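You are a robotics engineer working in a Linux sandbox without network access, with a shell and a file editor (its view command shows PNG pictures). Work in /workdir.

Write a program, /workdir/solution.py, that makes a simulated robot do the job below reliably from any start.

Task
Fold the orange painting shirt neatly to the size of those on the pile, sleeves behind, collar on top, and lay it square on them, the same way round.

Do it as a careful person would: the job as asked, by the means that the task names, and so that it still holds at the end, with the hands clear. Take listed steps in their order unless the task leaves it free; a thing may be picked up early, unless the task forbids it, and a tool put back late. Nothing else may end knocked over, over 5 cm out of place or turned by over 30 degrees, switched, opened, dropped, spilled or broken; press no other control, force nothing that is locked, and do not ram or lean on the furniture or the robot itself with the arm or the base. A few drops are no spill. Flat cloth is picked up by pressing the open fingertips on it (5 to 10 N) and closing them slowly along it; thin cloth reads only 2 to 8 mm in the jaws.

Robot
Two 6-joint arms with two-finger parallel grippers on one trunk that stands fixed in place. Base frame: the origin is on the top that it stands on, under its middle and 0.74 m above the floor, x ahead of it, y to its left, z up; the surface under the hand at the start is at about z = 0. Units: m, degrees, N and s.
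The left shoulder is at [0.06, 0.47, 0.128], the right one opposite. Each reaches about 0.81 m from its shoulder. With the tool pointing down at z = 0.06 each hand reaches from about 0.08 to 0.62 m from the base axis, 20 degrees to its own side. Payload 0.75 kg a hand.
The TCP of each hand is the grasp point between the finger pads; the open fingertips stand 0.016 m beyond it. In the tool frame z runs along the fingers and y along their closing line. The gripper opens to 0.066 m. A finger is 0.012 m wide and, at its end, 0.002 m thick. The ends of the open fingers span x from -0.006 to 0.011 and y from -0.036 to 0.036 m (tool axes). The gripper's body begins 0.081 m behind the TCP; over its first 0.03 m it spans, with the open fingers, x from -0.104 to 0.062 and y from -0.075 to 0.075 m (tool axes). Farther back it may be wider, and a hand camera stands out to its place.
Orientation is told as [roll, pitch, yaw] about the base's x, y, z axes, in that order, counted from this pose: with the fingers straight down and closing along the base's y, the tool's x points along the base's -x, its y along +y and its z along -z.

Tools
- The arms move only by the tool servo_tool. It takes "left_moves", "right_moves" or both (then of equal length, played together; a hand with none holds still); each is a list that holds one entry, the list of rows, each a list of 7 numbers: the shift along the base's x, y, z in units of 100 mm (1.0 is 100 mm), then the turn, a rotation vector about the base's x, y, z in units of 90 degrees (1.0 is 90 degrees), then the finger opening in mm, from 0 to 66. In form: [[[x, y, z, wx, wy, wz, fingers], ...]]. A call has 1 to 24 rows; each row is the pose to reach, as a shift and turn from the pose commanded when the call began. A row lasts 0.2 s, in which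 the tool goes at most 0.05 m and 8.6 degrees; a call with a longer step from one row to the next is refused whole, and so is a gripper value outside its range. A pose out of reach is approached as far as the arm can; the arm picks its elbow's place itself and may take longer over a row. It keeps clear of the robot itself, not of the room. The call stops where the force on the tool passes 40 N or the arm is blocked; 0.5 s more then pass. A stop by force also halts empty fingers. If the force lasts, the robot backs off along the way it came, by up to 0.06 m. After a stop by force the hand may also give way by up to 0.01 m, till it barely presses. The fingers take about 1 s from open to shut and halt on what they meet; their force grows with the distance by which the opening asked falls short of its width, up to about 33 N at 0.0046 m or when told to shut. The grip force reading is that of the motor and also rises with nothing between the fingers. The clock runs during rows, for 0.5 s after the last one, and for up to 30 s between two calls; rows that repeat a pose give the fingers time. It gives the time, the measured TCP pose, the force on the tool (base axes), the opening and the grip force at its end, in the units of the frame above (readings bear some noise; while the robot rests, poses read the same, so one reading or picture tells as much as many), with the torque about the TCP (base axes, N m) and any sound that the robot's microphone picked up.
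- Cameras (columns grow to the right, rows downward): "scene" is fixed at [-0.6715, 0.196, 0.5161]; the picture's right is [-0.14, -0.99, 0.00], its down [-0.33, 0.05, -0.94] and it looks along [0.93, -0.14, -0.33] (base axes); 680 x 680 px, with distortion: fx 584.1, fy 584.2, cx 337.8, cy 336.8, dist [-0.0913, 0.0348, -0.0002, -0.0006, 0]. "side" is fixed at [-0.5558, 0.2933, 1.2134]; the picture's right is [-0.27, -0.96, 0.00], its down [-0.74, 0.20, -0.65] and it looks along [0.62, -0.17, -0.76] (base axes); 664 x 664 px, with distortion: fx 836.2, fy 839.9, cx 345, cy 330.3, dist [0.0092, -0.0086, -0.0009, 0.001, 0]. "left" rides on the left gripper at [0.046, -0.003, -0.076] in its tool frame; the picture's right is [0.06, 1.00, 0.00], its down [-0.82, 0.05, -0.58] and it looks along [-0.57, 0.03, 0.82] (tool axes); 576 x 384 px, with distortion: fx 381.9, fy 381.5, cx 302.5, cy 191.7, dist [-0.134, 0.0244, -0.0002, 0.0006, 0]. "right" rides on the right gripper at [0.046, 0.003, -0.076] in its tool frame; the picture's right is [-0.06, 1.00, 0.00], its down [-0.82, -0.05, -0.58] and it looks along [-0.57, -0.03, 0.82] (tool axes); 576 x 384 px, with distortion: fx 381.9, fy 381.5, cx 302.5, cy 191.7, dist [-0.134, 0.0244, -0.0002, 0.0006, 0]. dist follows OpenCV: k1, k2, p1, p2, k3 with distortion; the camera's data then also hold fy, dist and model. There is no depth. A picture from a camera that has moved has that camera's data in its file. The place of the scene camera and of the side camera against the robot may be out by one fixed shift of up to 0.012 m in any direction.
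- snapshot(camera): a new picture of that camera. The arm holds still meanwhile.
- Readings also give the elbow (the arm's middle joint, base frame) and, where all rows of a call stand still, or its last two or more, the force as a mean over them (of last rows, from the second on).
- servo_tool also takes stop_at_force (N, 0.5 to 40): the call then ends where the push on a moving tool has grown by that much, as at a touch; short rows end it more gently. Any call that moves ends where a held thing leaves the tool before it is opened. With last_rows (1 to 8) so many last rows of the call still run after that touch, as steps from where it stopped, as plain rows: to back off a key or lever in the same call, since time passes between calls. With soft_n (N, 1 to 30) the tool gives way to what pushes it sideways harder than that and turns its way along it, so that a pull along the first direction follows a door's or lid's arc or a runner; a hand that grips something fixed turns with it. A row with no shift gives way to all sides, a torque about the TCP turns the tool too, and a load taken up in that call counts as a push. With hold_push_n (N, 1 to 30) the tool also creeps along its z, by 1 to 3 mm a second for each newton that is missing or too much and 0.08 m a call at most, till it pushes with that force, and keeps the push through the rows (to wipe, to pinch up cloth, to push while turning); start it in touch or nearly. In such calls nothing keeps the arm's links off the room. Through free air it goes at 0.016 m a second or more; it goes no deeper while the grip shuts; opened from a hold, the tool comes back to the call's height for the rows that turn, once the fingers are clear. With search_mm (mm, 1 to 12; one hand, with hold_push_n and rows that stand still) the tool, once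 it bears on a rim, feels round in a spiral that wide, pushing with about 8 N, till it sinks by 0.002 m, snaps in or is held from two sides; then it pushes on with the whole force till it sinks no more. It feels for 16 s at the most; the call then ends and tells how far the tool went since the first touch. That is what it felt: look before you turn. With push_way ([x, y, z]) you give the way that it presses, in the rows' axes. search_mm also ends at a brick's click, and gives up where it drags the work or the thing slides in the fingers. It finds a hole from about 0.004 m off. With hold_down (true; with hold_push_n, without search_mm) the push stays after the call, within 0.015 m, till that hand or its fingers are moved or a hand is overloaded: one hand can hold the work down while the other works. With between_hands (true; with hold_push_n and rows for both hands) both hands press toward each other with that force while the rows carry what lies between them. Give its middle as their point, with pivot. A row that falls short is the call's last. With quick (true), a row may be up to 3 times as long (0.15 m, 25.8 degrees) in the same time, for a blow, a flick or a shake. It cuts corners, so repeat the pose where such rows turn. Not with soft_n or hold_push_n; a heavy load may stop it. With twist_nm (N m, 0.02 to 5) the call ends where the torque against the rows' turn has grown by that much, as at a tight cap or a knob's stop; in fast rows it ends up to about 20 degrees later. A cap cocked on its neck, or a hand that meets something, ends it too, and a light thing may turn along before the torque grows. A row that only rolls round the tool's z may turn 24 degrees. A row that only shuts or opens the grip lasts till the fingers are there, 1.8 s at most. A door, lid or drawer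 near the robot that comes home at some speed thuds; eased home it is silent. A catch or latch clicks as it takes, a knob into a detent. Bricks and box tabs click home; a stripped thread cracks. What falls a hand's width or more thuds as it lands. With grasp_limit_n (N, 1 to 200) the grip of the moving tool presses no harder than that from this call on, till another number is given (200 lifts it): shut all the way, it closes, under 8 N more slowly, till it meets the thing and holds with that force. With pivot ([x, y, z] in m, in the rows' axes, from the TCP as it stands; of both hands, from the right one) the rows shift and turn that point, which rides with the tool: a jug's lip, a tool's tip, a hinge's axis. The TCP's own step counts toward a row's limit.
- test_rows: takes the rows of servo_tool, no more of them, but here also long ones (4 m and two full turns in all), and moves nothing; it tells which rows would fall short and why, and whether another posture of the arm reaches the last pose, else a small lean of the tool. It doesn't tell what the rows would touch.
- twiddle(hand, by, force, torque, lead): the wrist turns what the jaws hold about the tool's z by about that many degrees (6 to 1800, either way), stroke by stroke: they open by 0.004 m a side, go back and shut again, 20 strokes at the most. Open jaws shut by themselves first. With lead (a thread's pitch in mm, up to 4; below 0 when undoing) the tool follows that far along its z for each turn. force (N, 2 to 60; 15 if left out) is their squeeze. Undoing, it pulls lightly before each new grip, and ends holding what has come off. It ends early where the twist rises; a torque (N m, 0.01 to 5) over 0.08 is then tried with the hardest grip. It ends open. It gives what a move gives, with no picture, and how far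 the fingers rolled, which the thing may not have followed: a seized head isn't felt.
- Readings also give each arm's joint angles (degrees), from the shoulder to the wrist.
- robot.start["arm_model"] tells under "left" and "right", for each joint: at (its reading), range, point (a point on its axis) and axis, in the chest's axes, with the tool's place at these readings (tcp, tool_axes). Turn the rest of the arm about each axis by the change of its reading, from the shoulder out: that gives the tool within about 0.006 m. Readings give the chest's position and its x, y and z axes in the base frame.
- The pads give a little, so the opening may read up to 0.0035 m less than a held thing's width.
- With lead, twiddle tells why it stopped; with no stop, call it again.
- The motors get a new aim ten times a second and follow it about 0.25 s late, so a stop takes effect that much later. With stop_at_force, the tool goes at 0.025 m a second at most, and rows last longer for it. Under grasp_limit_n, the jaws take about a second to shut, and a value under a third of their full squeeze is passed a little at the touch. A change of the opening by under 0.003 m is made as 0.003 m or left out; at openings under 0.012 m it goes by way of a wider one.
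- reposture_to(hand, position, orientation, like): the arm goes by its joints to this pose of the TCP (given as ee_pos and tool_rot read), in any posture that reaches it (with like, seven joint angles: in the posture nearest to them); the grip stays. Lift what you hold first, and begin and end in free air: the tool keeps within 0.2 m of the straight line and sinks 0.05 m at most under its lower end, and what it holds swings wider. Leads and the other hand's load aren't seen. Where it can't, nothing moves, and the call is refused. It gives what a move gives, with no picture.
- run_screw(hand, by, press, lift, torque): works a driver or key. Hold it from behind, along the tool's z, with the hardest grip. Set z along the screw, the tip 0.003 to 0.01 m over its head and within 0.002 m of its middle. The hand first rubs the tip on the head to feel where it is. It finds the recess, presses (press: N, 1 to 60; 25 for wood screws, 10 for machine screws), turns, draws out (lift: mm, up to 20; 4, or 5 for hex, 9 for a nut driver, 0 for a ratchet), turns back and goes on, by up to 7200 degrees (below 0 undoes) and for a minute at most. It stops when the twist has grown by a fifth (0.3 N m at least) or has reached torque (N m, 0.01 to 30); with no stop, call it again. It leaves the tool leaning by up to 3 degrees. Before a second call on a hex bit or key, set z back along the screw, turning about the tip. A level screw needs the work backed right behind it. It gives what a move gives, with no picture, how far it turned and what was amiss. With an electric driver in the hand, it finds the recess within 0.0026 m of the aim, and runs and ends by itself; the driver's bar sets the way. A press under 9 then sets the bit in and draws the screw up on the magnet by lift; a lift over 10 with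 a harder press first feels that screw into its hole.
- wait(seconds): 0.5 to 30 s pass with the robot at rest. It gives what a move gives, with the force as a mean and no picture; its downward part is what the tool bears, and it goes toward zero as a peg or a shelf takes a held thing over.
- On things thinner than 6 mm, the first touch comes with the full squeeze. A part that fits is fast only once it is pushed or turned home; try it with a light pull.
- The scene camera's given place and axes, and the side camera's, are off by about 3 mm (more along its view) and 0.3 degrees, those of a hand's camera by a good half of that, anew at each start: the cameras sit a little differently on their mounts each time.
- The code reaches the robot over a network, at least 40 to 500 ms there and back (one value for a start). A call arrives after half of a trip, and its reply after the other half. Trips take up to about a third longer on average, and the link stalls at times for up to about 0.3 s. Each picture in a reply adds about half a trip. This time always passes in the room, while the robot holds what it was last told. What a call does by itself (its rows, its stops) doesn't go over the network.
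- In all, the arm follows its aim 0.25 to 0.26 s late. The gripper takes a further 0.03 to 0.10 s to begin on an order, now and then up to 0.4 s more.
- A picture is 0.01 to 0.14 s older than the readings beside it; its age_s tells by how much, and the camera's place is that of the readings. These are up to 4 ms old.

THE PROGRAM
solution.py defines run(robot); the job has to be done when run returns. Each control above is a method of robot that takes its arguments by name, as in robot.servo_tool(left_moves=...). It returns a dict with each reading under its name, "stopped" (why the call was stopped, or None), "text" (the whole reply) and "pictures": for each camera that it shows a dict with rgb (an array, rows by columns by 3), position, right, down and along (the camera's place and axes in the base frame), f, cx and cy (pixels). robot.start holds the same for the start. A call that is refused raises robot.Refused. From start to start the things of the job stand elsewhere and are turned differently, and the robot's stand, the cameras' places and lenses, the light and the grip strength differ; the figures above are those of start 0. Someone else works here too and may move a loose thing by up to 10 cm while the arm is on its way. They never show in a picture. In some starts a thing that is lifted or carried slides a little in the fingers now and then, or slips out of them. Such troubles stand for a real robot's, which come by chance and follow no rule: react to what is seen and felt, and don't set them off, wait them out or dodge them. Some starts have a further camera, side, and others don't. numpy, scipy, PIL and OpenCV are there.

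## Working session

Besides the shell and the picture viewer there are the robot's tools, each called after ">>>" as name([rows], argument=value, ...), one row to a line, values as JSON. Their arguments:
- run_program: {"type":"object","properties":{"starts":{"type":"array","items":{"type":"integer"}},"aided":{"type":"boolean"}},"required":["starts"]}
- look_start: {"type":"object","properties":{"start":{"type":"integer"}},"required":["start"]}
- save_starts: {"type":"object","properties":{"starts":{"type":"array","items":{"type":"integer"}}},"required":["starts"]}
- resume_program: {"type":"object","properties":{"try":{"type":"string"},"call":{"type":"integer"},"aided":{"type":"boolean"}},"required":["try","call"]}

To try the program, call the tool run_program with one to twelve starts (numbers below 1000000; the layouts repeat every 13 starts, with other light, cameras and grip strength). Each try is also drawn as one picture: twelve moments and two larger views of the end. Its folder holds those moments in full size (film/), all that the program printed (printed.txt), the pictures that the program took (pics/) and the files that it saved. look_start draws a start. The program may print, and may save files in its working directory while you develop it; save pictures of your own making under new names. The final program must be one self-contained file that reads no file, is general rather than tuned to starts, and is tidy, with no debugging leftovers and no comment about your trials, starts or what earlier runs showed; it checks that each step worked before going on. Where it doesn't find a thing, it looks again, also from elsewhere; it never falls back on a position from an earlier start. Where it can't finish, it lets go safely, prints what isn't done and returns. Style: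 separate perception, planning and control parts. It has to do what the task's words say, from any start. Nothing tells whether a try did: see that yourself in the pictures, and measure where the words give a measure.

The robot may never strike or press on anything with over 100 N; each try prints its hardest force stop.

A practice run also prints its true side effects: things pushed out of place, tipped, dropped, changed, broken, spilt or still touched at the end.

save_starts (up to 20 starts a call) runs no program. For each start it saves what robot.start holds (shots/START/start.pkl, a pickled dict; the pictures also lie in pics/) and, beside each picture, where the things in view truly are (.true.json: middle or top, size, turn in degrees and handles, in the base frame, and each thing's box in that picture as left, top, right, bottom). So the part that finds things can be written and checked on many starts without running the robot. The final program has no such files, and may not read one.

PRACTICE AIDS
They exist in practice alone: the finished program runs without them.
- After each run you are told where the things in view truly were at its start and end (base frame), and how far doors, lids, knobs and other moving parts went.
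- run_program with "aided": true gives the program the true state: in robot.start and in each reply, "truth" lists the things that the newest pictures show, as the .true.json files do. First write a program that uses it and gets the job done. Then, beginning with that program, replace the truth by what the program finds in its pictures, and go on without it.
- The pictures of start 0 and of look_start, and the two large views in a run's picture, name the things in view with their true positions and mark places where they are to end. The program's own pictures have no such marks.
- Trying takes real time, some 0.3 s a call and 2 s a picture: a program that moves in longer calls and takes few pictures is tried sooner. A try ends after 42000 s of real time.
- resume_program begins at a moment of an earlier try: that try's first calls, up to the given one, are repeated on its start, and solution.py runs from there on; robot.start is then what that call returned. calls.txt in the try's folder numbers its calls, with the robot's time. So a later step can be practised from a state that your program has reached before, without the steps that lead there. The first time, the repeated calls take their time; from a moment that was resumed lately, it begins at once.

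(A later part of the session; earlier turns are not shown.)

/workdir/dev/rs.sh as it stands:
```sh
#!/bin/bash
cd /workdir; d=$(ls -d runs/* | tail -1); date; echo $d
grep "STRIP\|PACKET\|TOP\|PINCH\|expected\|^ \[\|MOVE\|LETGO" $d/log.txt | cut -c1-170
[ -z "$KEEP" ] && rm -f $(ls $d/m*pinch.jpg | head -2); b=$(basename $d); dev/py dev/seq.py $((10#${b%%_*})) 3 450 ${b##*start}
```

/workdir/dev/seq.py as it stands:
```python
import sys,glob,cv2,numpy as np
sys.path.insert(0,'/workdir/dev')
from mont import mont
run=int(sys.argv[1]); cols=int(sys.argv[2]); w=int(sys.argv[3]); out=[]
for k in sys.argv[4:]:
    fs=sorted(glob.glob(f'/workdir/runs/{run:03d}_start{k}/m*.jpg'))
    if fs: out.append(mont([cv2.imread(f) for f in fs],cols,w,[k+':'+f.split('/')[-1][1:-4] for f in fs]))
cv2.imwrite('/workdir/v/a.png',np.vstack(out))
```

>>> resume_program(try="009_start19", call=128)

```text
start 19: the program ran to its end; ended at 282 s after 15 calls; force stops 0; side effects: none; picture: runs/014_start19/film.png
truly, at the start (base frame, m): orange painting shirt middle [0.215, -0.261, 0.028], its own corners (two of the hem, then the upper outer ends) [[0.28, -0.268, 0.002], [0.238, -0.187, 0.002], [0.204, -0.165, 0.001], [0.272, -0.335, 0.001]], the middle of its top edge [0.113, -0.256, 0.002], 20% lying open; folded orange shirt middle [0.219, 0.263, 0.031], turned 93.0 degrees; orange paint pot middle [0.349, 0.74, 0.024], turned -90.0 degrees; folded orange shirt middle [0.208, 0.257, 0.01], turned 90.0 degrees; black paint pot middle [0.275, 0.74, 0.024], turned -90.0 degrees; blue paint pot middle [0.201, 0.74, 0.024], turned -90.0 degrees; purple paint pot middle [0.386, 0.81, 0.024], turned -90.0 degrees; teal paint pot middle [0.312, 0.81, 0.024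], turned -90.0 degrees; yellow paint pot middle [0.238, 0.81, 0.024], turned -90.0 degrees; green paint pot middle [0.127, 0.74, 0.024], turned -90.0 degrees; red paint pot middle [0.164, 0.81, 0.024], turned -90.0 degrees
truly, at the end (base frame, m): orange painting shirt middle [0.207, -0.107, 0.007], its own corners (two of the hem, then the upper outer ends) [[0.152, 0.109, 0.016], [0.252, 0.104, 0.019], [0.198, -0.212, 0.017], [0.24, -0.212, 0.03]], the middle of its top edge [0.206, -0.297, 0.002], 53% lying open; folded orange shirt middle [0.219, 0.263, 0.031], turned 93.0 degrees; folded orange shirt middle [0.208, 0.257, 0.01], turned 90.0 degrees
```

```bash
cd /workdir && dev/rs.sh
```

```text
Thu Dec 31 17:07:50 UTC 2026
runs/014_start19
STRIP [0.2123 0.1142] -90.33806772793727 0.43050000000000066 0.1917690968339945
MOVE half_fold 0.17 25 from [[0.28, 0.099, 0.0], [0.144, 0.103, 0.0]] to [[0.279, -0.059, 0.022], [0.143, -0.061, 0.022]] (7,)
#138 t=277.0 PINCH l [0.2793 0.0938 0.0057] aim [0.2793 0.0938 0.0057] F [0.5, -1.2, 5.3] w 7.0 4.7 stopped in row 11 (right hand): the held thing left the tool; the comm
#138 t=277.0 PINCH r [0.1471 0.1042 0.0089] aim [0.1471 0.1042 0.0089] F [0.7, 0.6, 5.5] w 7.7 0.0 stopped in row 11 (right hand): the held thing left the tool; the comma
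LETGO <run_path>.Trouble: a move was cut short (stopped in row 11 (right hand): the held thing left the tool; the commanded pose is now the measured one)ls: cannot access 'runs/014_start19/m*pinch.jpg': No such file or directory
Traceback (most recent call last):
  File "/workdir/dev/seq.py", line 8, in <module>
    cv2.imwrite('/workdir/v/a.png',np.vstack(out))
                                   ~~~~~~~~~^^^^^
ValueError: need at least one array to concatenate
```

View /workdir/v/a.png

```text
The path /workdir/v/a.png does not exist. Please provide a valid path.
```

```bash
cd /workdir && ls -la . src dev && wc -l src/* && cat src/30_control.py src/40_job.py
```

```text
.:
total 136
drwxr-xr-x 10 agent agent  4096 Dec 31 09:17 .
drwxr-xr-x 22 root  root   4096 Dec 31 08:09 ..
drwxr-xr-x  2 agent agent  4096 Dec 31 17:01 __pycache__
drwxr-xr-x  2 agent agent  4096 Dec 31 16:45 dev
drwxr-xr-x  2 agent agent  4096 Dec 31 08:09 pics
drwxr-xr-x 48 agent agent  4096 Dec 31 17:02 runs
drwxr-xr-x 35 agent agent  4096 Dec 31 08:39 shots
-rw-r--r--  1 agent agent 92424 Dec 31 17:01 solution.py
drwxr-xr-x  2 agent agent  4096 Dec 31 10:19 src
drwxr-xr-x  3 agent agent  4096 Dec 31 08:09 start0
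drwxr-xr-x  2 agent agent  4096 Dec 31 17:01 v

dev:
total 644
drwxr-xr-x  2 agent agent   4096 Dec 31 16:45 .
drwxr-xr-x 10 agent agent   4096 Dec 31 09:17 ..
-rw-r--r--  1 agent agent   4064 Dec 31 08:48 base0.py
-rwxr-xr-x  1 agent agent    219 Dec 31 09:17 build.sh
-rw-r--r--  1 agent agent 450849 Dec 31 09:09 cal1.pkl
-rw-r--r--  1 agent agent   2587 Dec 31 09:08 cal1.py
-rw-r--r--  1 agent agent   1730 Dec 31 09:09 cal2.py
-rw-r--r--  1 agent agent   2752 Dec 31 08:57 e1.py
-rw-r--r--  1 agent agent    275 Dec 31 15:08 ed.py
-rw-r--r--  1 agent agent   5952 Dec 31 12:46 fake.py
-rwxr-xr-x  1 agent agent    204 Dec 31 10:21 fakeall.sh
-rw-r--r--  1 agent agent   1146 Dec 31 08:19 geo.py
-rw-r--r--  1 agent agent   8616 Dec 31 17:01 hooks.py
-rw-r--r--  1 agent agent   1724 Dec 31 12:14 ld.py
-rw-r--r--  1 agent agent  90092 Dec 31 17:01 lib.py
-rw-r--r--  1 agent agent    809 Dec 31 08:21 mont.py
-rwxr-xr-x  1 agent agent     90 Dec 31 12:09 py
-rwxr-xr-x  1 agent agent    283 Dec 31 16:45 rs.sh
-rw-r--r--  1 agent agent   2282 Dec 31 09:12 sag.py
-rw-r--r--  1 agent agent    406 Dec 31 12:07 seq.py
-rwxr-xr-x  1 agent agent    362 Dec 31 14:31 sum.sh
-rw-r--r--  1 agent agent   2149 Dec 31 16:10 t_reach.py
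-rw-r--r--  1 agent agent   3534 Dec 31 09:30 x1.py
-rw-r--r--  1 agent agent   4005 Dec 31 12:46 x2.py
-rw-r--r--  1 agent agent   2996 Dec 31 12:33 x3.py
-rw-r--r--  1 agent agent   2332 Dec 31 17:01 x4.py
-rw-r--r--  1 agent agent   1891 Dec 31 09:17 x_common.py

src:
total 104
drwxr-xr-x  2 agent agent  4096 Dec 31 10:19 .
drwxr-xr-x 10 agent agent  4096 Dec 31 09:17 ..
-rw-r--r--  1 agent agent  7966 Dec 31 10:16 00_geometry.py
-rw-r--r--  1 agent agent  7206 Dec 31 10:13 10_seeing.py
-rw-r--r--  1 agent agent  5902 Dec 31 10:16 12_bench.py
-rw-r--r--  1 agent agent 12515 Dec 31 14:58 14_shirt.py
-rw-r--r--  1 agent agent 12705 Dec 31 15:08 20_reach.py
-rw-r--r--  1 agent agent 19366 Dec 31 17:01 25_moves.py
-rw-r--r--  1 agent agent  9771 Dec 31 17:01 30_control.py
-rw-r--r--  1 agent agent  6045 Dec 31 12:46 40_job.py
  201 src/00_geometry.py
  174 src/10_seeing.py
  123 src/12_bench.py
  228 src/14_shirt.py
  242 src/20_reach.py
  334 src/25_moves.py
  184 src/30_control.py
  121 src/40_job.py
 1607 total
# ======================================================================================
# Control: moving the arms, pinching and letting go
# ======================================================================================

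OPEN = 66.0
JOINT_FRICTION = np.radians([0.1, 0.42, 0.42, 0.15, 0.15, 0.1])
# Sag of each joint by the lever of the elbow, of the wrist and of the tool (radians per metre).
JOINT_SAG = np.radians([[0, 0, 0], [1.22, 1.63, 1.5], [0, 1.55, 0.6], [0, 0, 2.4], [0, 0, 1.5], [0, 0, 0]])


def sag(hand, q):
    """How far the soft joints give under the arm's weight."""
    def heights(q):
        elbow, tcp, axes = arm_chain(hand, q)
        tool = TOOL_LENGTH * axes[..., 2, 2]
        return np.stack([elbow[..., 2], tcp[..., 2] - tool, tool], -1)

    levers = (heights(q[..., None, :] + 1e-4 * np.eye(6)) - heights(q)[..., None, :]) / 1e-4
    return -(JOINT_SAG * levers).sum(-1)


class Arms:
    """Both arms, driven by true joint angles: reading errors, sag and friction are made up for here."""

    def __init__(self, robot):
        self.robot = robot
        self.reply = robot.start
        self.room = Room()
        self.errors = {hand: np.zeros(9) for hand in HANDS}
        self.opening = {hand: OPEN for hand in HANDS}
        self.posture, self.order, self.drift = {}, {}, {}
        for hand in HANDS:
            self.catch_up(hand)

    def read_joints(self, hand):
        axes = Rotation.from_euler("xyz", self.reply[f"{hand}_tool_rot"], degrees=True).as_matrix() @ TOOL_DOWN
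        return joints_for(hand, np.array(self.reply[f"{hand}_ee_pos"]), axes)[0]

    def catch_up(self, hand):
        """Take the arm's aim from its readings, as at the start or after a call that was cut short."""
        q = self.read_joints(hand)
        self.posture[hand] = q + self.errors[hand][:6]
        self.order[hand] = tool_pose(hand, q - sag(hand, q))
        self.drift[hand] = np.zeros(6)

    def set_errors(self, errors):
        for hand in HANDS:
            self.posture[hand] = self.posture[hand] + (errors[hand] - self.errors[hand])[:6]
        self.errors = errors

    def tip(self, hand, measured=False):
        """The lower edge of the fingertips, as aimed at or as measured."""
        q = self.read_joints(hand) + self.errors[hand][:6] if measured else self.posture[hand]
        tcp, axes = tool_pose(hand, q)
        return tcp - tcp_at(np.zeros(3), axes)

    def holds(self, hand):
        return self.opening[hand] == 0 and self.reply[f"{hand}_grip_width"] > 0.0007

    def view(self, camera):
        view = View(self.robot.snapshot(camera=camera)["pictures"][camera])
        if camera in HANDS:
            view.ride_on(camera, self.read_joints(camera))
            view.correct(self.errors[camera])
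        return view

    def orders_for(self, hand, track):
        """The poses to ask for so that the arm truly follows the track."""
        aims, before = [], self.posture[hand]
        for q in track:
            self.drift[hand] = np.clip(self.drift[hand] + (q - before) / np.radians(0.6), -1, 1)
            aims.append(q + JOINT_FRICTION * self.drift[hand])
            before = q
        return tool_pose(hand, np.array(aims) - sag(hand, track) - self.errors[hand][:6])

    def play(self, tracks, openings=None, quick=False):
        """Follow tracks of joint angles, a row each; rows that are too long for one step are split."""
        count = len(next(iter(tracks.values())))
        tracks = {hand: np.vstack([self.posture[hand], track]) for hand, track in tracks.items()}
        longest, widest = (0.135, np.radians(23.5)) if quick else (0.0425, np.radians(7.2))
        parts = np.ones(count)
        for hand, track in tracks.items():
            tcp, axes = tool_pose(hand, track)
            parts = np.max([parts, norm(np.diff(tcp, axis=0)) / longest,
                            norm(turn_between(axes[:-1], axes[1:])) / widest], 0)
        times = np.concatenate([i + np.arange(1, n + 1) / n for i, n in enumerate(np.ceil(parts).astype(int))])
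        grips = {hand: np.broadcast_to((openings or {}).get(hand, self.opening[hand]), count) for hand in tracks}
        for chunk in np.array_split(times, np.ceil(len(times) / 24)):
            self.send({hand: np.stack([np.interp(chunk, np.arange(count + 1), joint) for joint in track.T], -1)
                       for hand, track in tracks.items()},
                      {hand: grips[hand][np.ceil(chunk - 1e-9).astype(int) - 1] for hand in tracks}, quick)

    def send(self, tracks, openings, quick):
        moves = {}
        for hand, track in tracks.items():
            tcp, axes = self.orders_for(hand, track)
            origin, origin_axes = self.order[hand]
            steps = norm(np.diff(np.vstack([origin, tcp]), axis=0))
            turns = norm(turn_between(np.concatenate([[origin_axes], axes[:-1]]), axes))
            quick = bool(quick or steps.max() > 0.0498 or turns.max() > np.radians(8.5))
            moves[f"{hand}_moves"] = [np.column_stack(
                [10 * (tcp - origin), turn_between(origin_axes, axes) / (np.pi / 2), openings[hand]]).tolist()]
            self.posture[hand], self.order[hand] = track[-1], (tcp[-1], axes[-1])
            self.opening[hand] = float(openings[hand][-1])
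        self.servo(list(tracks), **moves, **({"quick": True} if quick else {}))
        if any(self.opening[hand] == 0 and not self.holds(hand) for hand in tracks):
            raise Trouble("the cloth slipped out of the fingers")

    def servo(self, hands, **arguments):
        try:
            self.reply = self.robot.servo_tool(**arguments)
            astray = any(norm(self.tip(hand, True) - self.tip(hand)) > 0.035 for hand in hands)
            fault = self.reply["stopped"] or ((astray or "out of reach" in self.reply["text"]) and "it fell short")
        except self.robot.Refused as refusal:
            fault = str(refusal)
        if fault:
            for hand in hands:
                self.catch_up(hand)
            raise Trouble(f"a move was cut short ({fault})")

    def go(self, postures, openings=None):
        """Move through free air."""
        fixed = [hand for hand in HANDS if self.opening[hand] == 0 and hand not in postures]
        rows = free_route(self.posture, {**self.posture, **postures}, self.room, fixed)
        moving = [hand for hand in HANDS if hand in postures or np.abs(rows[hand] - self.posture[hand]).max() > 1e-6]
        self.play({hand: np.vstack([rows[hand], rows[hand][-1]]) for hand in moving}, openings, quick=True)

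    def take_up(self, postures, opening=OPEN):
        """Go to these postures with empty hands; an arm that has none is parked."""
        goal = {hand: np.r_[PARKED[:5], self.posture[hand][5]] for hand in HANDS}
        goal = {hand: q for hand, q in goal.items()
                if np.abs(q - self.posture[hand]).max() > 1e-3 or self.opening[hand] != OPEN}
        if goal or postures:
            self.go({**goal, **postures}, {hand: opening if hand in postures else OPEN for hand in HANDS})

    def anchor(self, hand):
        """Tell the robot the hand's order outright, since presses and stops shift it by amounts known only roughly."""
        tcp, axes = self.order[hand]
        try:
            self.reply = self.robot.reposture_to(
                hand=hand, position=tcp.tolist(), like=self.reply[f"{hand}_joint angles"],
                orientation=Rotation.from_matrix(axes @ TOOL_DOWN).as_euler("xyz", degrees=True).tolist())
        except self.robot.Refused:
            self.catch_up(hand)

    def pinch(self, hands, push, tuck):
        """Press the open fingertips on the cloth with this force (N) and shut them, shifting by the tuck meanwhile."""
        heights = {hand: self.tip(hand, True)[2] for hand in hands}
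        shares = np.r_[np.zeros(7), 0.25, 0.5, 0.75, 1, 1]
        moves = {f"{hand}_moves": [[[*(10 * shifted * tuck), 0, 0, 0, 0, (1 - shut) * self.opening[hand]]
                                    for shifted, shut in zip(shares, np.r_[0, shares])]] for hand in hands}
        self.opening.update(dict.fromkeys(hands, 0.0))
        self.servo(hands, **moves, hold_push_n=push, push_way=[0, 0, -1])
        for hand in hands:
            tcp, axes = self.order[hand]
            self.order[hand] = tcp + at_height(tuck, self.tip(hand, True)[2] - heights[hand] - 0.001), axes

    def carry_out(self, move, push):
        """Pinch the cloth, carry it along the move's tracks, let go and draw back. False if a pinch missed."""
        def play(rows, openings):
            self.play({hand: track[rows] for hand, track in move.tracks.items()}, dict.fromkeys(move.tracks, openings))

        self.take_up({hand: track[0] for hand, track in move.tracks.items()}, move.opening)
        for hand in move.tracks:
            self.anchor(hand)
        play(np.r_[1:move.pinch + 1], move.opening)
        self.pinch(list(move.tracks), push, move.tuck)
        if not all(self.holds(hand) for hand in move.tracks):
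            play(np.r_[move.pinch:-1:-1], move.opening)
            return False
        rows = np.r_[move.pinch + 1:move.release + 1, move.release, move.release:move.count]
        play(rows, np.where(np.arange(len(rows)) <= move.release - move.pinch, 0, move.parting))
        return True

    def lead(self, hand, places):
        """Move one hand's fingertips on from where they are, through these places."""
        stroke = Stroke(hand, trace([waypoint(np.array([place]), 0, 0) for place in [self.tip(hand), *places]])[:, 0])
        tracks, _ = plan_strokes({hand: stroke}, self.room, self.posture)
        self.play({hand: tracks[hand][1:]})

    def open(self, hands, opening):
        self.play({hand: self.posture[hand][None] for hand in hands}, dict.fromkeys(hands, opening))


# ======================================================================================
# The job: look, act and check, step by step
# ======================================================================================


class Job:
    def __init__(self, robot):
        self.arms = Arms(robot)
        self.bench = None
        self.cameras = {hand: self.arms.view(hand) for hand in HANDS}
        self.lookouts = {hand: Lookouts(view, self.arms.room) for hand, view in self.cameras.items()}
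        self.expected, self.misses = None, 0

    def view_of(self, points, used, hands=HANDS):
        """A picture of as many of the points as one camera can see, from another posture than those used."""
        points = points.reshape(-1, 3)
        points = points[::len(points) // 300 + 1]
        offers = {hand: self.lookouts[hand].best(points, self.arms.posture[hand], used.get(hand, [])) for hand in hands}
        hand = max(offers, key=lambda hand: offers[hand][0])
        used.setdefault(hand, []).append(offers[hand][1])
        self.arms.take_up({hand: offers[hand][1]})
        return self.arms.view(hand)

    def search_pile(self):
        used = {}
        for spot in ([0.22, 0.25], [0.22, 0.25], [0.1, 0.2], [0.35, 0.3], [0.3, 0.1], [0.35, 0.45]):
            for hand in HANDS:
                area = np.multiply(spot, [1, SIDE[hand]]) + lattice([-0.2, -0.17], [0.2, 0.17], 0.03)
                pile = find_pile([self.view_of(at_height(area, 0), used, [hand])], USUAL_PILE_HEIGHT)
                if pile:
                    return pile
        raise Trouble("the pile of folded shirts was not found")

    def calibrate(self):
        """Find the errors of the arms' readings on the pile's print; gives the views taken and the print's place."""
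        for seed in range(4):
            flower = at_height(self.search_pile().frame.origin, USUAL_PILE_HEIGHT)
            postures = [calibration_postures(self.cameras[hand], flower, self.arms.room, seed) for hand in HANDS]
            views = []
            for pair in zip(*postures):
                self.arms.take_up(dict(zip(HANDS, pair)))
                views += [self.arms.view(hand) for hand in HANDS]
            errors, flower, agreeing = fit_joint_errors(views, flower)
            if all(sum(view.hand == hand for view in agreeing) >= 6 - (seed > 0) for hand in HANDS):
                self.arms.set_errors(errors)
                return agreeing, flower
        raise Trouble("the views of the pile do not agree")

    def settle_in(self):
        """Get to know the arms, the pile and the table."""
        views, flower = self.calibrate()
        for x, hand in itertools.product((-0.1, 0.5), HANDS):
            area = np.array([x, 0.2 * SIDE[hand]]) + lattice([-0.18, -0.08], [0.18, 0.08], 0.02)
            views.append(self.view_of(at_height(area, 0), {}, [hand]))
        self.bench = Bench(find_pile(views, flower[2], flower[:2]) or self.search_pile(), find_table_ends(views))
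        self.arms.room = Room(*self.bench.walls)
        self.expected = box([0.05, 0], [0.35, 0.35 * self.bench.side])

    def check_pile(self):
        """Look whether the pile has moved. False if its top is not to be seen."""
        pile, used = self.bench.pile, {}
        for margin in (0.02, 0.08, 0.14):
            points = at_height(MAP_XY[polygon_mask(pile.corners(margin))], pile.height)
            chest = find_chest(self.view_of(points, used, [self.bench.stacker]), pile.height, pile.frame.origin)
            if chest:
                pile.frame = chest
                return True
        return False

    def look(self, height=0.004):
        """The whole silhouette of the shirt."""
        self.check_pile()
        sight, used = Sight(self.bench, height), {}
        wanted = (depth_inside(polygon_mask(hull(self.expected))) > -0.02) & sight.ground
        for _ in range(7):
            sight.add(self.view_of(at_height(MAP_XY[wanted], height), used))
            wanted = sight.gaps()
            if wanted.sum() < 25:
                break
        if sight.cloth is None:
            raise Trouble("the shirt was not found")
        self.expected = sight.outline
        return sight

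    def act(self, move):
        """Carry out a move. False if a pinch missed, which leaves the cloth as it lay; the next one presses harder."""
        done = self.arms.carry_out(move, min(7 + 3 * self.misses, 13))
        self.misses = 0 if done else self.misses + 1
        if done:
            self.expected = move.outcome
        return done

    def let_go(self):
        """Put down what the hands still hold on the free half of the table, and lift them clear."""
        arms = self.arms
        holding = [hand for hand in HANDS if arms.holds(hand)]
        for hand in sorted(HANDS, key=lambda hand: (hand in holding, self.bench and hand == self.bench.folder)):
            try:
                if hand in holding and arms.opening[OTHER[hand]] > 0 and arms.tip(hand)[2] > 0.2:
                    arms.go({OTHER[hand]: PARKED})
                    spot = np.array([0.25, self.bench.side * (0.28 if hand == self.bench.folder else 0.15)])
                    arms.lead(hand, [at_height(spot * [1, 0.2], arms.tip(hand)[2]), at_height(spot, 0.05)])
                arms.open([hand], max(arms.opening[hand], 30))
                if arms.tip(hand)[2] < 0.12:
                    arms.lead(hand, [at_height(arms.tip(hand), 0.13)])
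            except Trouble:
                arms.open([hand], OPEN)

    def spread(self):
        """Work the shirt open until it lies flat on its front; gives its silhouette and how it lies."""
        unfolding = Unfolding(self.bench, self.arms.room)
        for _ in range(20):
            sight = self.look()
            lie = fit_flat(sight)
            if is_flat(sight, lie) and not sight.shows_print():
                return sight, lie
            stage, move = unfolding.choose(sight, lie)
            if self.act(move):
                unfolding.note(stage, move)
        raise Trouble("the shirt would not lie flat")
```

```bash
cd /workdir && cat src/25_moves.py
```

```text
# ======================================================================================
# Planning: what to do with the cloth
# ======================================================================================

HOVER, LOW = 0.075, 0.012
LONGEST_HANG = 0.51
BITE = 0.028
SIDE_GRIPS = np.array([CUFF_TOP - [0.002, BITE / 2], HEM_CORNER + [0.016, -BITE / 2]])
LAY_SWEEP = 0.07
IRONING = 0.03


class Move:
    """Joint tracks that come down on the first waypoint, pinch there, let go at the last and draw back."""

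    def __init__(self, room, hands, waypoints, opening, outcome, parting=0.03, wipe=(0, 0), toe_in=0.0, heel=0.0, tuck=(0, 0)):
        def displaced(rows, shift, rise):
            return np.hstack([rows[:, :3] + at_height(shift, rise), rows[:, 3:]])

        first, last = waypoints[0], waypoints[-1]
        approach = trace([displaced(first, (0, 0), HOVER), displaced(first, (0, 0), 0.004)])
        self.tuck = np.asarray(tuck, float)
        carry = trace([first, displaced(first, tuck, 0.012), *waypoints[1:]])[1:]
        wiping = [displaced(last, wipe, 0.003)] if np.any(wipe) else []
        rows = np.concatenate([approach, carry, trace([last, *wiping, displaced(last, wipe, HOVER)])[1:]])
        self.pinch, self.release, self.count = len(approach) - 1, len(approach) + len(carry) - 1, len(rows)
        self.opening, self.parting, self.outcome, self.ends = 1000 * opening, 1000 * parting, outcome, last[:, :2]
        inward = unit((rows[:, ::-1] - rows)[..., :2])
        slants = toe_in * inward + heel * across(inward[:, :1])
        strokes = {hand: Stroke(hand, rows[:, i], self.pinch, slants[:, i]) for i, hand in enumerate(hands)}
        self.tracks, self.cost = plan_strokes(strokes, room, {hand: PARKED for hand in HANDS if hand not in hands})


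def first_possible(plan, options, most):
    """The plan for the first of the options that the arms can follow, or None."""
    for option in itertools.islice(options, most):
        try:
            return plan(*option)
        except Trouble:
            continue
    return None


def cheapest(plan, options):
    """The plan for that one of the options which suits the arms best."""
    moves = [move for move in (first_possible(plan, [option], 1) for option in options) if move]
    if not moves:
        raise Trouble("the arms cannot follow the path")
    return min(moves, key=lambda move: move.cost)


def awkwardness(hand, tips):
    """Roughly how far (m) places of the fingertips lie outside the hand's easy reach."""
    offset, height = tips[..., :2] - SHOULDER[hand][:2], tips[..., 2]
    radius = norm(offset)
    past_middle = np.clip(0.1 - SIDE[hand] * tips[..., 1], 0, 0.1) / 0.1
    return (np.maximum(np.hypot(radius, height - 0.08) - 0.66, 0) + np.maximum(0.21 + 0.2 * height - radius, 0)
            + past_middle * np.maximum(0.1 - 0.1 * height - 0.1 * SIDE[hand] * tips[..., 1] - tips[..., 0], 0))


def best_spots(bench, angles, body, marks, visits):
    """Frames on the table, the best first, in which a body of cloth lies free, its marks can be pinched and the
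    hands reach the places that they visit; all these are given in the frame."""
    origins = lattice([0.0, -0.14], [0.54, 0.5], 0.02).reshape(-1, 2) * [1, bench.side]
    origins, angles = np.repeat(origins, len(angles), 0), np.tile(angles, len(origins))
    frames = Frame(origins[:, None], angles[:, None])
    inside = [point for point in lattice(body.min(0) + 0.03, body.max(0), 0.06).reshape(-1, 2)
              if cv2.pointPolygonTest(np.float32(body), point, False) > 0]
    body, marks = frames.to_table(np.vstack([around(body, 0.05), inside])), frames.to_table(marks)
    intrusion = np.maximum(0.012 - bench.clearance(body), 0)
    cost = 4 * np.maximum(0.01 - bench.on_table(body), 0).mean(1)
    cost += 3 * intrusion.max(1) + 20 * intrusion[:, -len(inside):].max(1)
    cost += (2 * np.maximum(0.025 - bench.on_table(marks), 0) + np.maximum(0.045 - bench.clearance(marks), 0)).sum(1)
    for hand, places in visits.items():
        tips = at_height(frames.to_table(places[:, :2]), places[:, 2])
        cost += awkwardness(hand, tips).sum(1) + 0.1 * ((norm(tips - SHOULDER[hand]) - 0.45) ** 2).mean(1)
        cost += 8 * np.maximum(tips[..., 0].max(1) + 0.045 - bench.walls[1], 0)
    while True:
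        best = np.argmin(cost)
        yield Frame(origins[best], angles[best])
        cost[norm(origins - origins[best]) + 0.2 * np.abs(angles - angles[best]) < 0.05] = np.inf


def laying_path(ends, depths, way, sweep, floor=0.0):
    """Places (moment by hand) that lay hanging cloth down along a way, so that the hands end at these points.

    depths tells how much cloth hangs under each hand; its lower end is first swept along so that it trails.
    """
    depths = np.asarray(depths, float)
    stages = [(-0.03, sweep), (0.02, 0.8 * sweep), (0.4 * depths.min(), 0), (depths.min() - LOW, 0),
              (depths.max() - LOW, 0)]
    places = [at_height(ends - way * (np.maximum(depths - laid, 0) + lag + 0.008)[:, None],
                        floor + np.maximum(depths - laid, LOW)) for laid, lag in dict.fromkeys(stages)]
    places[0][:, :2] = places[1][:, :2] - 0.02 * way
    return np.array(places + [at_height(ends, floor + LOW)])


def lift_and_lay(starts, yaw, twist, laying, firmness, stages=((0.05, 0.3), (0.35, 0.7), (0.7, 0.95))):
    """Waypoints that lift cloth from the starts, turn it by the twist on the way and follow the laying path.

    The stages tell which shares of the way and of the rise are done together.
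    """
    tops = laying[0]
    middle, arms = starts.mean(0), (starts - starts.mean(0))[:, :2]
    waypoints = [waypoint(starts, yaw, 3)]
    for travel, rise in stages:
        tilt = rise * (tops[:, 2] - tops[:, 2].mean())
        spread = np.sqrt(np.maximum(norm(arms) ** 2 - tilt ** 2, 0))[:, None] * heading(bearing(arms) + travel * twist)
        centre = middle + np.array([travel, travel, rise]) * (tops.mean(0) - middle)
        waypoints.append(waypoint(centre + at_height(spread, tilt), yaw + travel * twist, firmness))
    return waypoints + [waypoint(places, yaw + twist, firmness) for places in laying]


def plan_drawing_out(bench, room, sight, corners, inward):
    """One hand lifts the shirt by the first of these corners that it reaches and lays it down at full length,
    with that corner toward the pile (inward) or away from it."""
    def plan(hand, corner):
        length = LONGEST_HANG if hand == bench.folder else LONGEST_HANG / 2
        body = box([0.02 - length, -0.08], [0, 0.08])
        laying = laying_path(np.zeros((1, 2)), [length], np.array([1.0, 0]), 0.05, floor=0.008)
        visits = {OTHER[hand]: np.array([[0 if inward else 0.08 - length, 0, 0]]), hand: laying[[0, 2, -1], 0]}
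        angles = bench.side * np.radians(np.arange(70, 111, 10) - 180 * inward)
        spot = next(best_spots(bench, angles, body, np.array([[0, 0], [0.03 - length, 0]]), visits))
        grip = sight.grip_at(corner)
        waypoints = lift_and_lay(at_height(grip.origin[None], 0.004), grip.angle, 0,
                                 at_height(spot.to_table(laying[..., :2]), laying[..., 2]), 0)
        waypoints[0][:, 4] = 0.5
        return Move(room, [hand], waypoints, 0.036, spot.to_table(body), parting=0.04)

    return first_possible(plan, itertools.product((bench.folder, bench.stacker), corners[:4]), 8)


def plan_two_handed_lay(bench, room, starts, ends, body, way, angles, marks, opening):
    """Folder and stacker lift the cloth at the starts and lay it down where there is room. Their ends, the body of
    the cloth, the way of laying it and the marks that are to be pinched next are given in the cloth's frame."""
    hands = [bench.folder, bench.stacker]
    laying = laying_path(ends, ends @ way - (body @ way).min(), way, LAY_SWEEP)
    visits = {hand: np.vstack([laying[[0, 2, -1], i], at_height(marks[i], 0)]) for i, hand in enumerate(hands)}
    yaw = bearing(starts[0] - starts[1])

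    def plan(spot):
        places = at_height(spot.to_table(laying[..., :2]), laying[..., 2])
        before, after = wrap(np.array([yaw, bearing(places[-1, 0] - places[-1, 1])]) - bench.side * np.pi / 2)
        waypoints = lift_and_lay(at_height(starts, 0), yaw, after - before, places, 0.12)
        return Move(room, hands, waypoints, opening, spot.to_table(body))

    return first_possible(plan, zip(best_spots(bench, angles, body, np.vstack(marks), visits)), 4)


def within_reach(bench, grips):
    """Whether the folder can take the first of two points while the stacker takes the second."""
    strain = max(awkwardness(hand, at_height(grip, 0)) for hand, grip in zip((bench.folder, bench.stacker), grips))
    return strain < 0.1 and bench.side * unit(grips[0] - grips[1])[1] > -0.35 and bench.on_table(grips).min() > 0.012


def plan_stretching(bench, room, sight, head):
    """Both hands lift a drawn-out shirt by its head and its tail, so that it falls open, and lay it down."""
    tails = sight.ranked_corners(lambda corners: norm(corners - head))
    heads = sight.ranked_corners(lambda corners: norm(corners - tails[0]) - 0.5 * norm(corners - head))
    options = [np.array([sight.grip_at(end).origin for end in (heads[0], tail)]) for tail in tails[:2]]
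    options = [grips[np.argsort(-bench.side * grips[:, 1])] for grips in options if norm(grips[0] - grips[1]) > 0.33]

    def plan(grips):
        half = min(norm(grips[0] - grips[1]) + 0.02, 0.48) / 2
        ends = np.array([[half, 0], [-half, 0]])
        moves = []
        for sign in (1, -1):
            body = np.vstack([1.08 * ends, [[0.12 - half, -0.3 * sign], [half - 0.12, -0.26 * sign]]])
            marks = [body[[2]] * 0.95, ends[[1]] + [0, 0.02 * sign]]
            angles = np.radians(90 * bench.side + sign * np.arange(-7.5, 31, 7.5))
            moves.append(plan_two_handed_lay(bench, room, grips, ends, body, np.array([0, sign]), angles, marks, 0.034))
        if not any(moves):
            raise Trouble("no room to lay the shirt")
        return min(filter(None, moves), key=lambda move: move.cost - 20 * min(bench.on_table(move.outcome).min(), 0))

    return first_possible(plan, zip(grips for grips in options if within_reach(bench, grips)), 2)


def side_grips(sight, lie, sign):
    """Where to pinch the sleeve and the hem corner of one side of a spread shirt: on the table, and in the pattern.

    A sleeve that hangs over the table's rim is taken farther in.
    """
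    def place(pattern_point):
        return lie.place(np.asarray(pattern_point) * [1, sign])

    grips, held = [], SIDE_GRIPS.copy()
    for i, (corner, outward, inward) in enumerate(((CUFF_TOP, [0, 1], [0.2, -1]), (HEM_CORNER, [-1, 1], [0, -1]))):
        expected = place(corner)
        if sight.bench.on_table(expected) < 0.006:
            line = held[i] + np.linspace(0, 0.1, 21)[:, None] * inward
            held[i] = line[np.argmax(np.minimum(sight.bench.on_table(place(line)), 0.02))]
            grips.append(place(held[i]))
            continue
        found = sight.corner_near(expected, unit(place(corner + outward) - expected))
        grip = found + place(held[i]) - expected
        grips.append(grip if read_map(sight.depth, grip) > 0.005 else sight.grip_at(found).origin)
    return np.array(grips), held


def plan_spreading(bench, room, grips, held=SIDE_GRIPS):
    """Both hands lift the shirt by the sleeve and the hem corner of one side and lay it flat toward the robot,
    with its collar away from the pile."""
    if not within_reach(bench, grips):
        return None
    slack = max(norm(held[0] - held[1]) - norm(grips[0] - grips[1]) - 0.04, 0)
    ends = (held - [[0, BITE / 2], [-slack, BITE / 2]]) * [1, bench.side]
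    marks = [np.vstack([CUFF_TOP * [[1, 0.95], [1, -0.95]], NAPE * 0.95]),
             np.vstack([HEM_CORNER * [[1, 0.9], [1, -0.9]], [[-0.01, 0.06], [-0.01, -0.06]]])]
    return plan_two_handed_lay(bench, room, grips, ends, PATTERN, np.array([0, bench.side]),
                               bench.side * np.radians(np.arange(70, 131, 5)), marks, BITE + 0.004)


class Unfolding:
    """Chooses the moves that work a crumpled shirt open.

    Whatever the shirt hangs by, a corner of it comes lowest. Hung by that corner in turn and then stretched between
    both ends, it falls open so far that a sleeve and the hem corner of the same side show. By these it is laid flat.
    """

    def __init__(self, bench, room):
        self.bench, self.room = bench, room
        self.chance = np.random.default_rng(0)
        self.stage, self.released, self.relays = "opened", np.zeros((0, 2)), 0

    def offers(self, sight, lie):
        """Moves (or None where one is out of reach) with the stages that they lead to, the most promising first."""
        bench, room = self.bench, self.room
        if lie.misfit(sight) < 0.02:
            near = np.sign(lie.frame.ahead[1])
            self.relays += not sight.shows_print()
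            for sign in (-near, near) if sight.shows_print() or self.relays % 3 == 0 else (near, -near):
                yield "opened", plan_spreading(bench, room, *side_grips(sight, lie, sign))
        flanks = [flank for flank in find_flanks(sight)[:3] if flank.doubt < (0.04 if self.stage == "opened" else 0.028)]
        for flank in flanks:
            grips = np.array([sight.grip_at(corner).origin for corner in (flank.cuff, flank.hem)])
            if flank.doubt < flanks[0].doubt + 0.006:
                yield "opened", plan_spreading(bench, room, grips)
        if flanks:
            yield "hung by a corner", plan_drawing_out(bench, room, sight, [flanks[0].cuff], False)
        if self.stage == "hung by a corner":
            yield "opened", plan_stretching(bench, room, sight, self.released[0])
        if self.stage != "opened":
            tails = sight.ranked_corners(lambda corners: norm(corners - self.released[0]))
            inward = bench.side * (self.released[0] - tails[0])[1] > 0
            yield "hung by a corner", plan_drawing_out(bench, room, sight, tails, inward)
        yield "hung", plan_drawing_out(bench, room, sight, sight.ranked_corners(self.freshness), False)

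    def freshness(self, corners):
        """How far corners stick out; those just let go of count less, lest the same pleats be pinched again."""
        stale = (norm(corners[:, None] - self.released) < 0.07).any(1)
        return norm(corners - corners.mean(0)) - stale + self.chance.uniform(0, 0.05 * len(self.released), len(corners))

    def choose(self, sight, lie):
        for stage, move in self.offers(sight, lie):
            if move:
                return stage, move
        raise Trouble("the shirt is out of reach")

    def note(self, stage, move):
        self.stage, self.released = stage, move.ends


def side_fold(lie, sign, width):
    """The line about which one side is folded in. The strip tapers, so that its hem end hides under the rest."""
    ends = lie.place(np.array([[0, width / 2 - 0.008 + FOLD_LOSS], [0.42, width / 2 + 0.002 + FOLD_LOSS]]) * [1, sign])
    return Frame(ends.mean(0), bearing(ends[1] - ends[0]) + sign * np.pi / 2)


def folding_path(grips, fold, gathered, yaw, landing):
    """Waypoints that carry pinched points over a fold line, low enough to leave the rest of the cloth lying."""
    reach = fold.beyond(grips) - gathered
    return [waypoint(at_height(grips - (travel * reach)[:, None] * fold.ahead, rise * reach + lift), yaw, firmness)
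            for travel, rise, lift, firmness in ((0, 0, 0, 3), (0.5, 0.5, 0.014, 1), (1, 0.8, 0.012, 1),
                                                 (1.5, 0.5, 0.004 + landing, 1), (2, 0, landing, 3))]


def plan_side_fold(bench, room, sight, lie, sign, fold):
    grips, _ = side_grips(sight, lie, sign)
    waypoints = folding_path(grips, fold, BITE / 2, fold.angle + np.pi / 2, np.array([0.018, 0.014]))
    outcome = np.where(fold.beyond(lie.place(PATTERN))[:, None] > 0, fold.origin, lie.place(PATTERN))
    return Move(room, [bench.folder, bench.stacker], waypoints, BITE + 0.004, outcome, 0.022, -IRONING * fold.ahead)


HEM_INSET = 0.024
HELD = 0.007
PACKET_LENGTH = 0.222
TOW_HEIGHT, TOW_SAG, TOW_REACH = 0.17, 0.073, 0.56
HALF_WIPE = 0.03
PACKET_TUCK = 0.025
PACKET_BITE, PACKET_INSET, PACKET_BACK, PACKET_SKEW, PACKET_TOE, PACKET_HEEL, STACK_SPREAD = 0.052, 0.026, 0.018, 0.0, 0.2, 0.1, 0.0
STACK_SWEEP, STACK_WIPE, STACK_PARTING, STACK_FLOOR, STACK_HELD = 0.03, 0.025, 0.024, 0.014, 0.03


def plan_half_fold(bench, room, strip):
    """Both hands tow the strip by its hem until its shoulders come within reach, and fold the hem onto them."""
    lanes = (strip.width / 2 - 0.004 - HEM_INSET) * np.array([1, -1])
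    hem, crease = strip.ends(lanes)[0], strip.length - PACKET_LENGTH - 0.004
    packet = box([crease, -strip.width / 2], [strip.length, strip.width / 2])
    tows = np.arange(0, 0.3, 0.01)
    towed = Frame(strip.frame.to_table(tows[:, None] * [-1, 0])[:, None], strip.frame.angle)
    shoulders = towed.to_table(np.column_stack([[2 * crease] * 2, lanes]))
    hands = towed.to_table(np.column_stack([[TOW_SAG] * 2, lanes]))
    cost = (np.maximum(norm(shoulders - SHOULDER[bench.stacker][:2]).max(1) - TOW_REACH, 0) + 0.05 * tows
            + 3 * np.maximum(norm(hands - SHOULDER[bench.folder][:2]).max(1) - 0.75, 0))
    tow = tows[np.argmin(cost)]
    flap = crease - hem - HELD
    stations = [(hem + BITE / 2, 0, 3), (hem + 0.034, 0.08, 1), *[(hem + HELD - tow + TOW_SAG, TOW_HEIGHT, 1)] * 2,
                (crease - tow, 0.8 * flap, 1), (crease - tow + flap / 2, 0.5 * flap + 0.02, 1),
                (crease - tow + flap, 0.022, 3)]
    waypoints = [waypoint(at_height(strip.frame.to_table(np.column_stack([station + 0 * lanes, lanes])), height),
                          strip.frame.angle + np.pi / 2, firmness) for station, height, firmness in stations]
    return cheapest(lambda hands: Move(room, hands, waypoints, BITE + 0.004, strip.frame.to_table(packet - [tow, 0]),
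                                       0.022, HALF_WIPE * strip.frame.ahead, 0.2), zip(itertools.permutations(HANDS)))


def plan_stacking(bench, room, packet):
    """Both hands lift the folded shirt by its shoulders and hem, and lay it on the pile with its other face up."""
    pile = bench.pile
    signs = -np.sign(bench.side * pile.frame.ahead[0]) * np.array([1, -1])
    lanes = signs * (packet.width / 2 - PACKET_INSET)
    grips = packet.frame.to_table(np.column_stack([packet.ends(lanes)[1] - PACKET_BACK, lanes]))
    ends = pile.frame.to_table(np.column_stack([[FLOWER_TO_COLLAR - STACK_HELD] * 2, -lanes - signs * STACK_SPREAD]))
    laying = laying_path(ends, [PACKET_LENGTH - STACK_HELD] * 2, pile.frame.ahead, STACK_SWEEP, pile.height + STACK_FLOOR)
    before, after = wrap(bearing(np.array([grips[0] - grips[1], ends[0] - ends[1]])) - bench.side * np.pi / 2)
    yaws = packet.frame.angle + np.pi / 2 + signs * PACKET_SKEW
    tuck = -PACKET_TUCK * packet.frame.ahead
    waypoints = lift_and_lay(at_height(grips + tuck, 0.004), yaws, after - before, laying, 0.5,
                             ((0.05, 0.3), (0.2, 0.85), (0.45, 1), (0.75, 1)))
    waypoints[0][:, :2] = grips
    return Move(room, [bench.folder, bench.stacker], waypoints, PACKET_BITE, pile.corners(), STACK_PARTING,
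                STACK_WIPE * heading(pile.frame.angle - signs * PACKET_SKEW), PACKET_TOE, -signs[0] * PACKET_HEEL, tuck)
```

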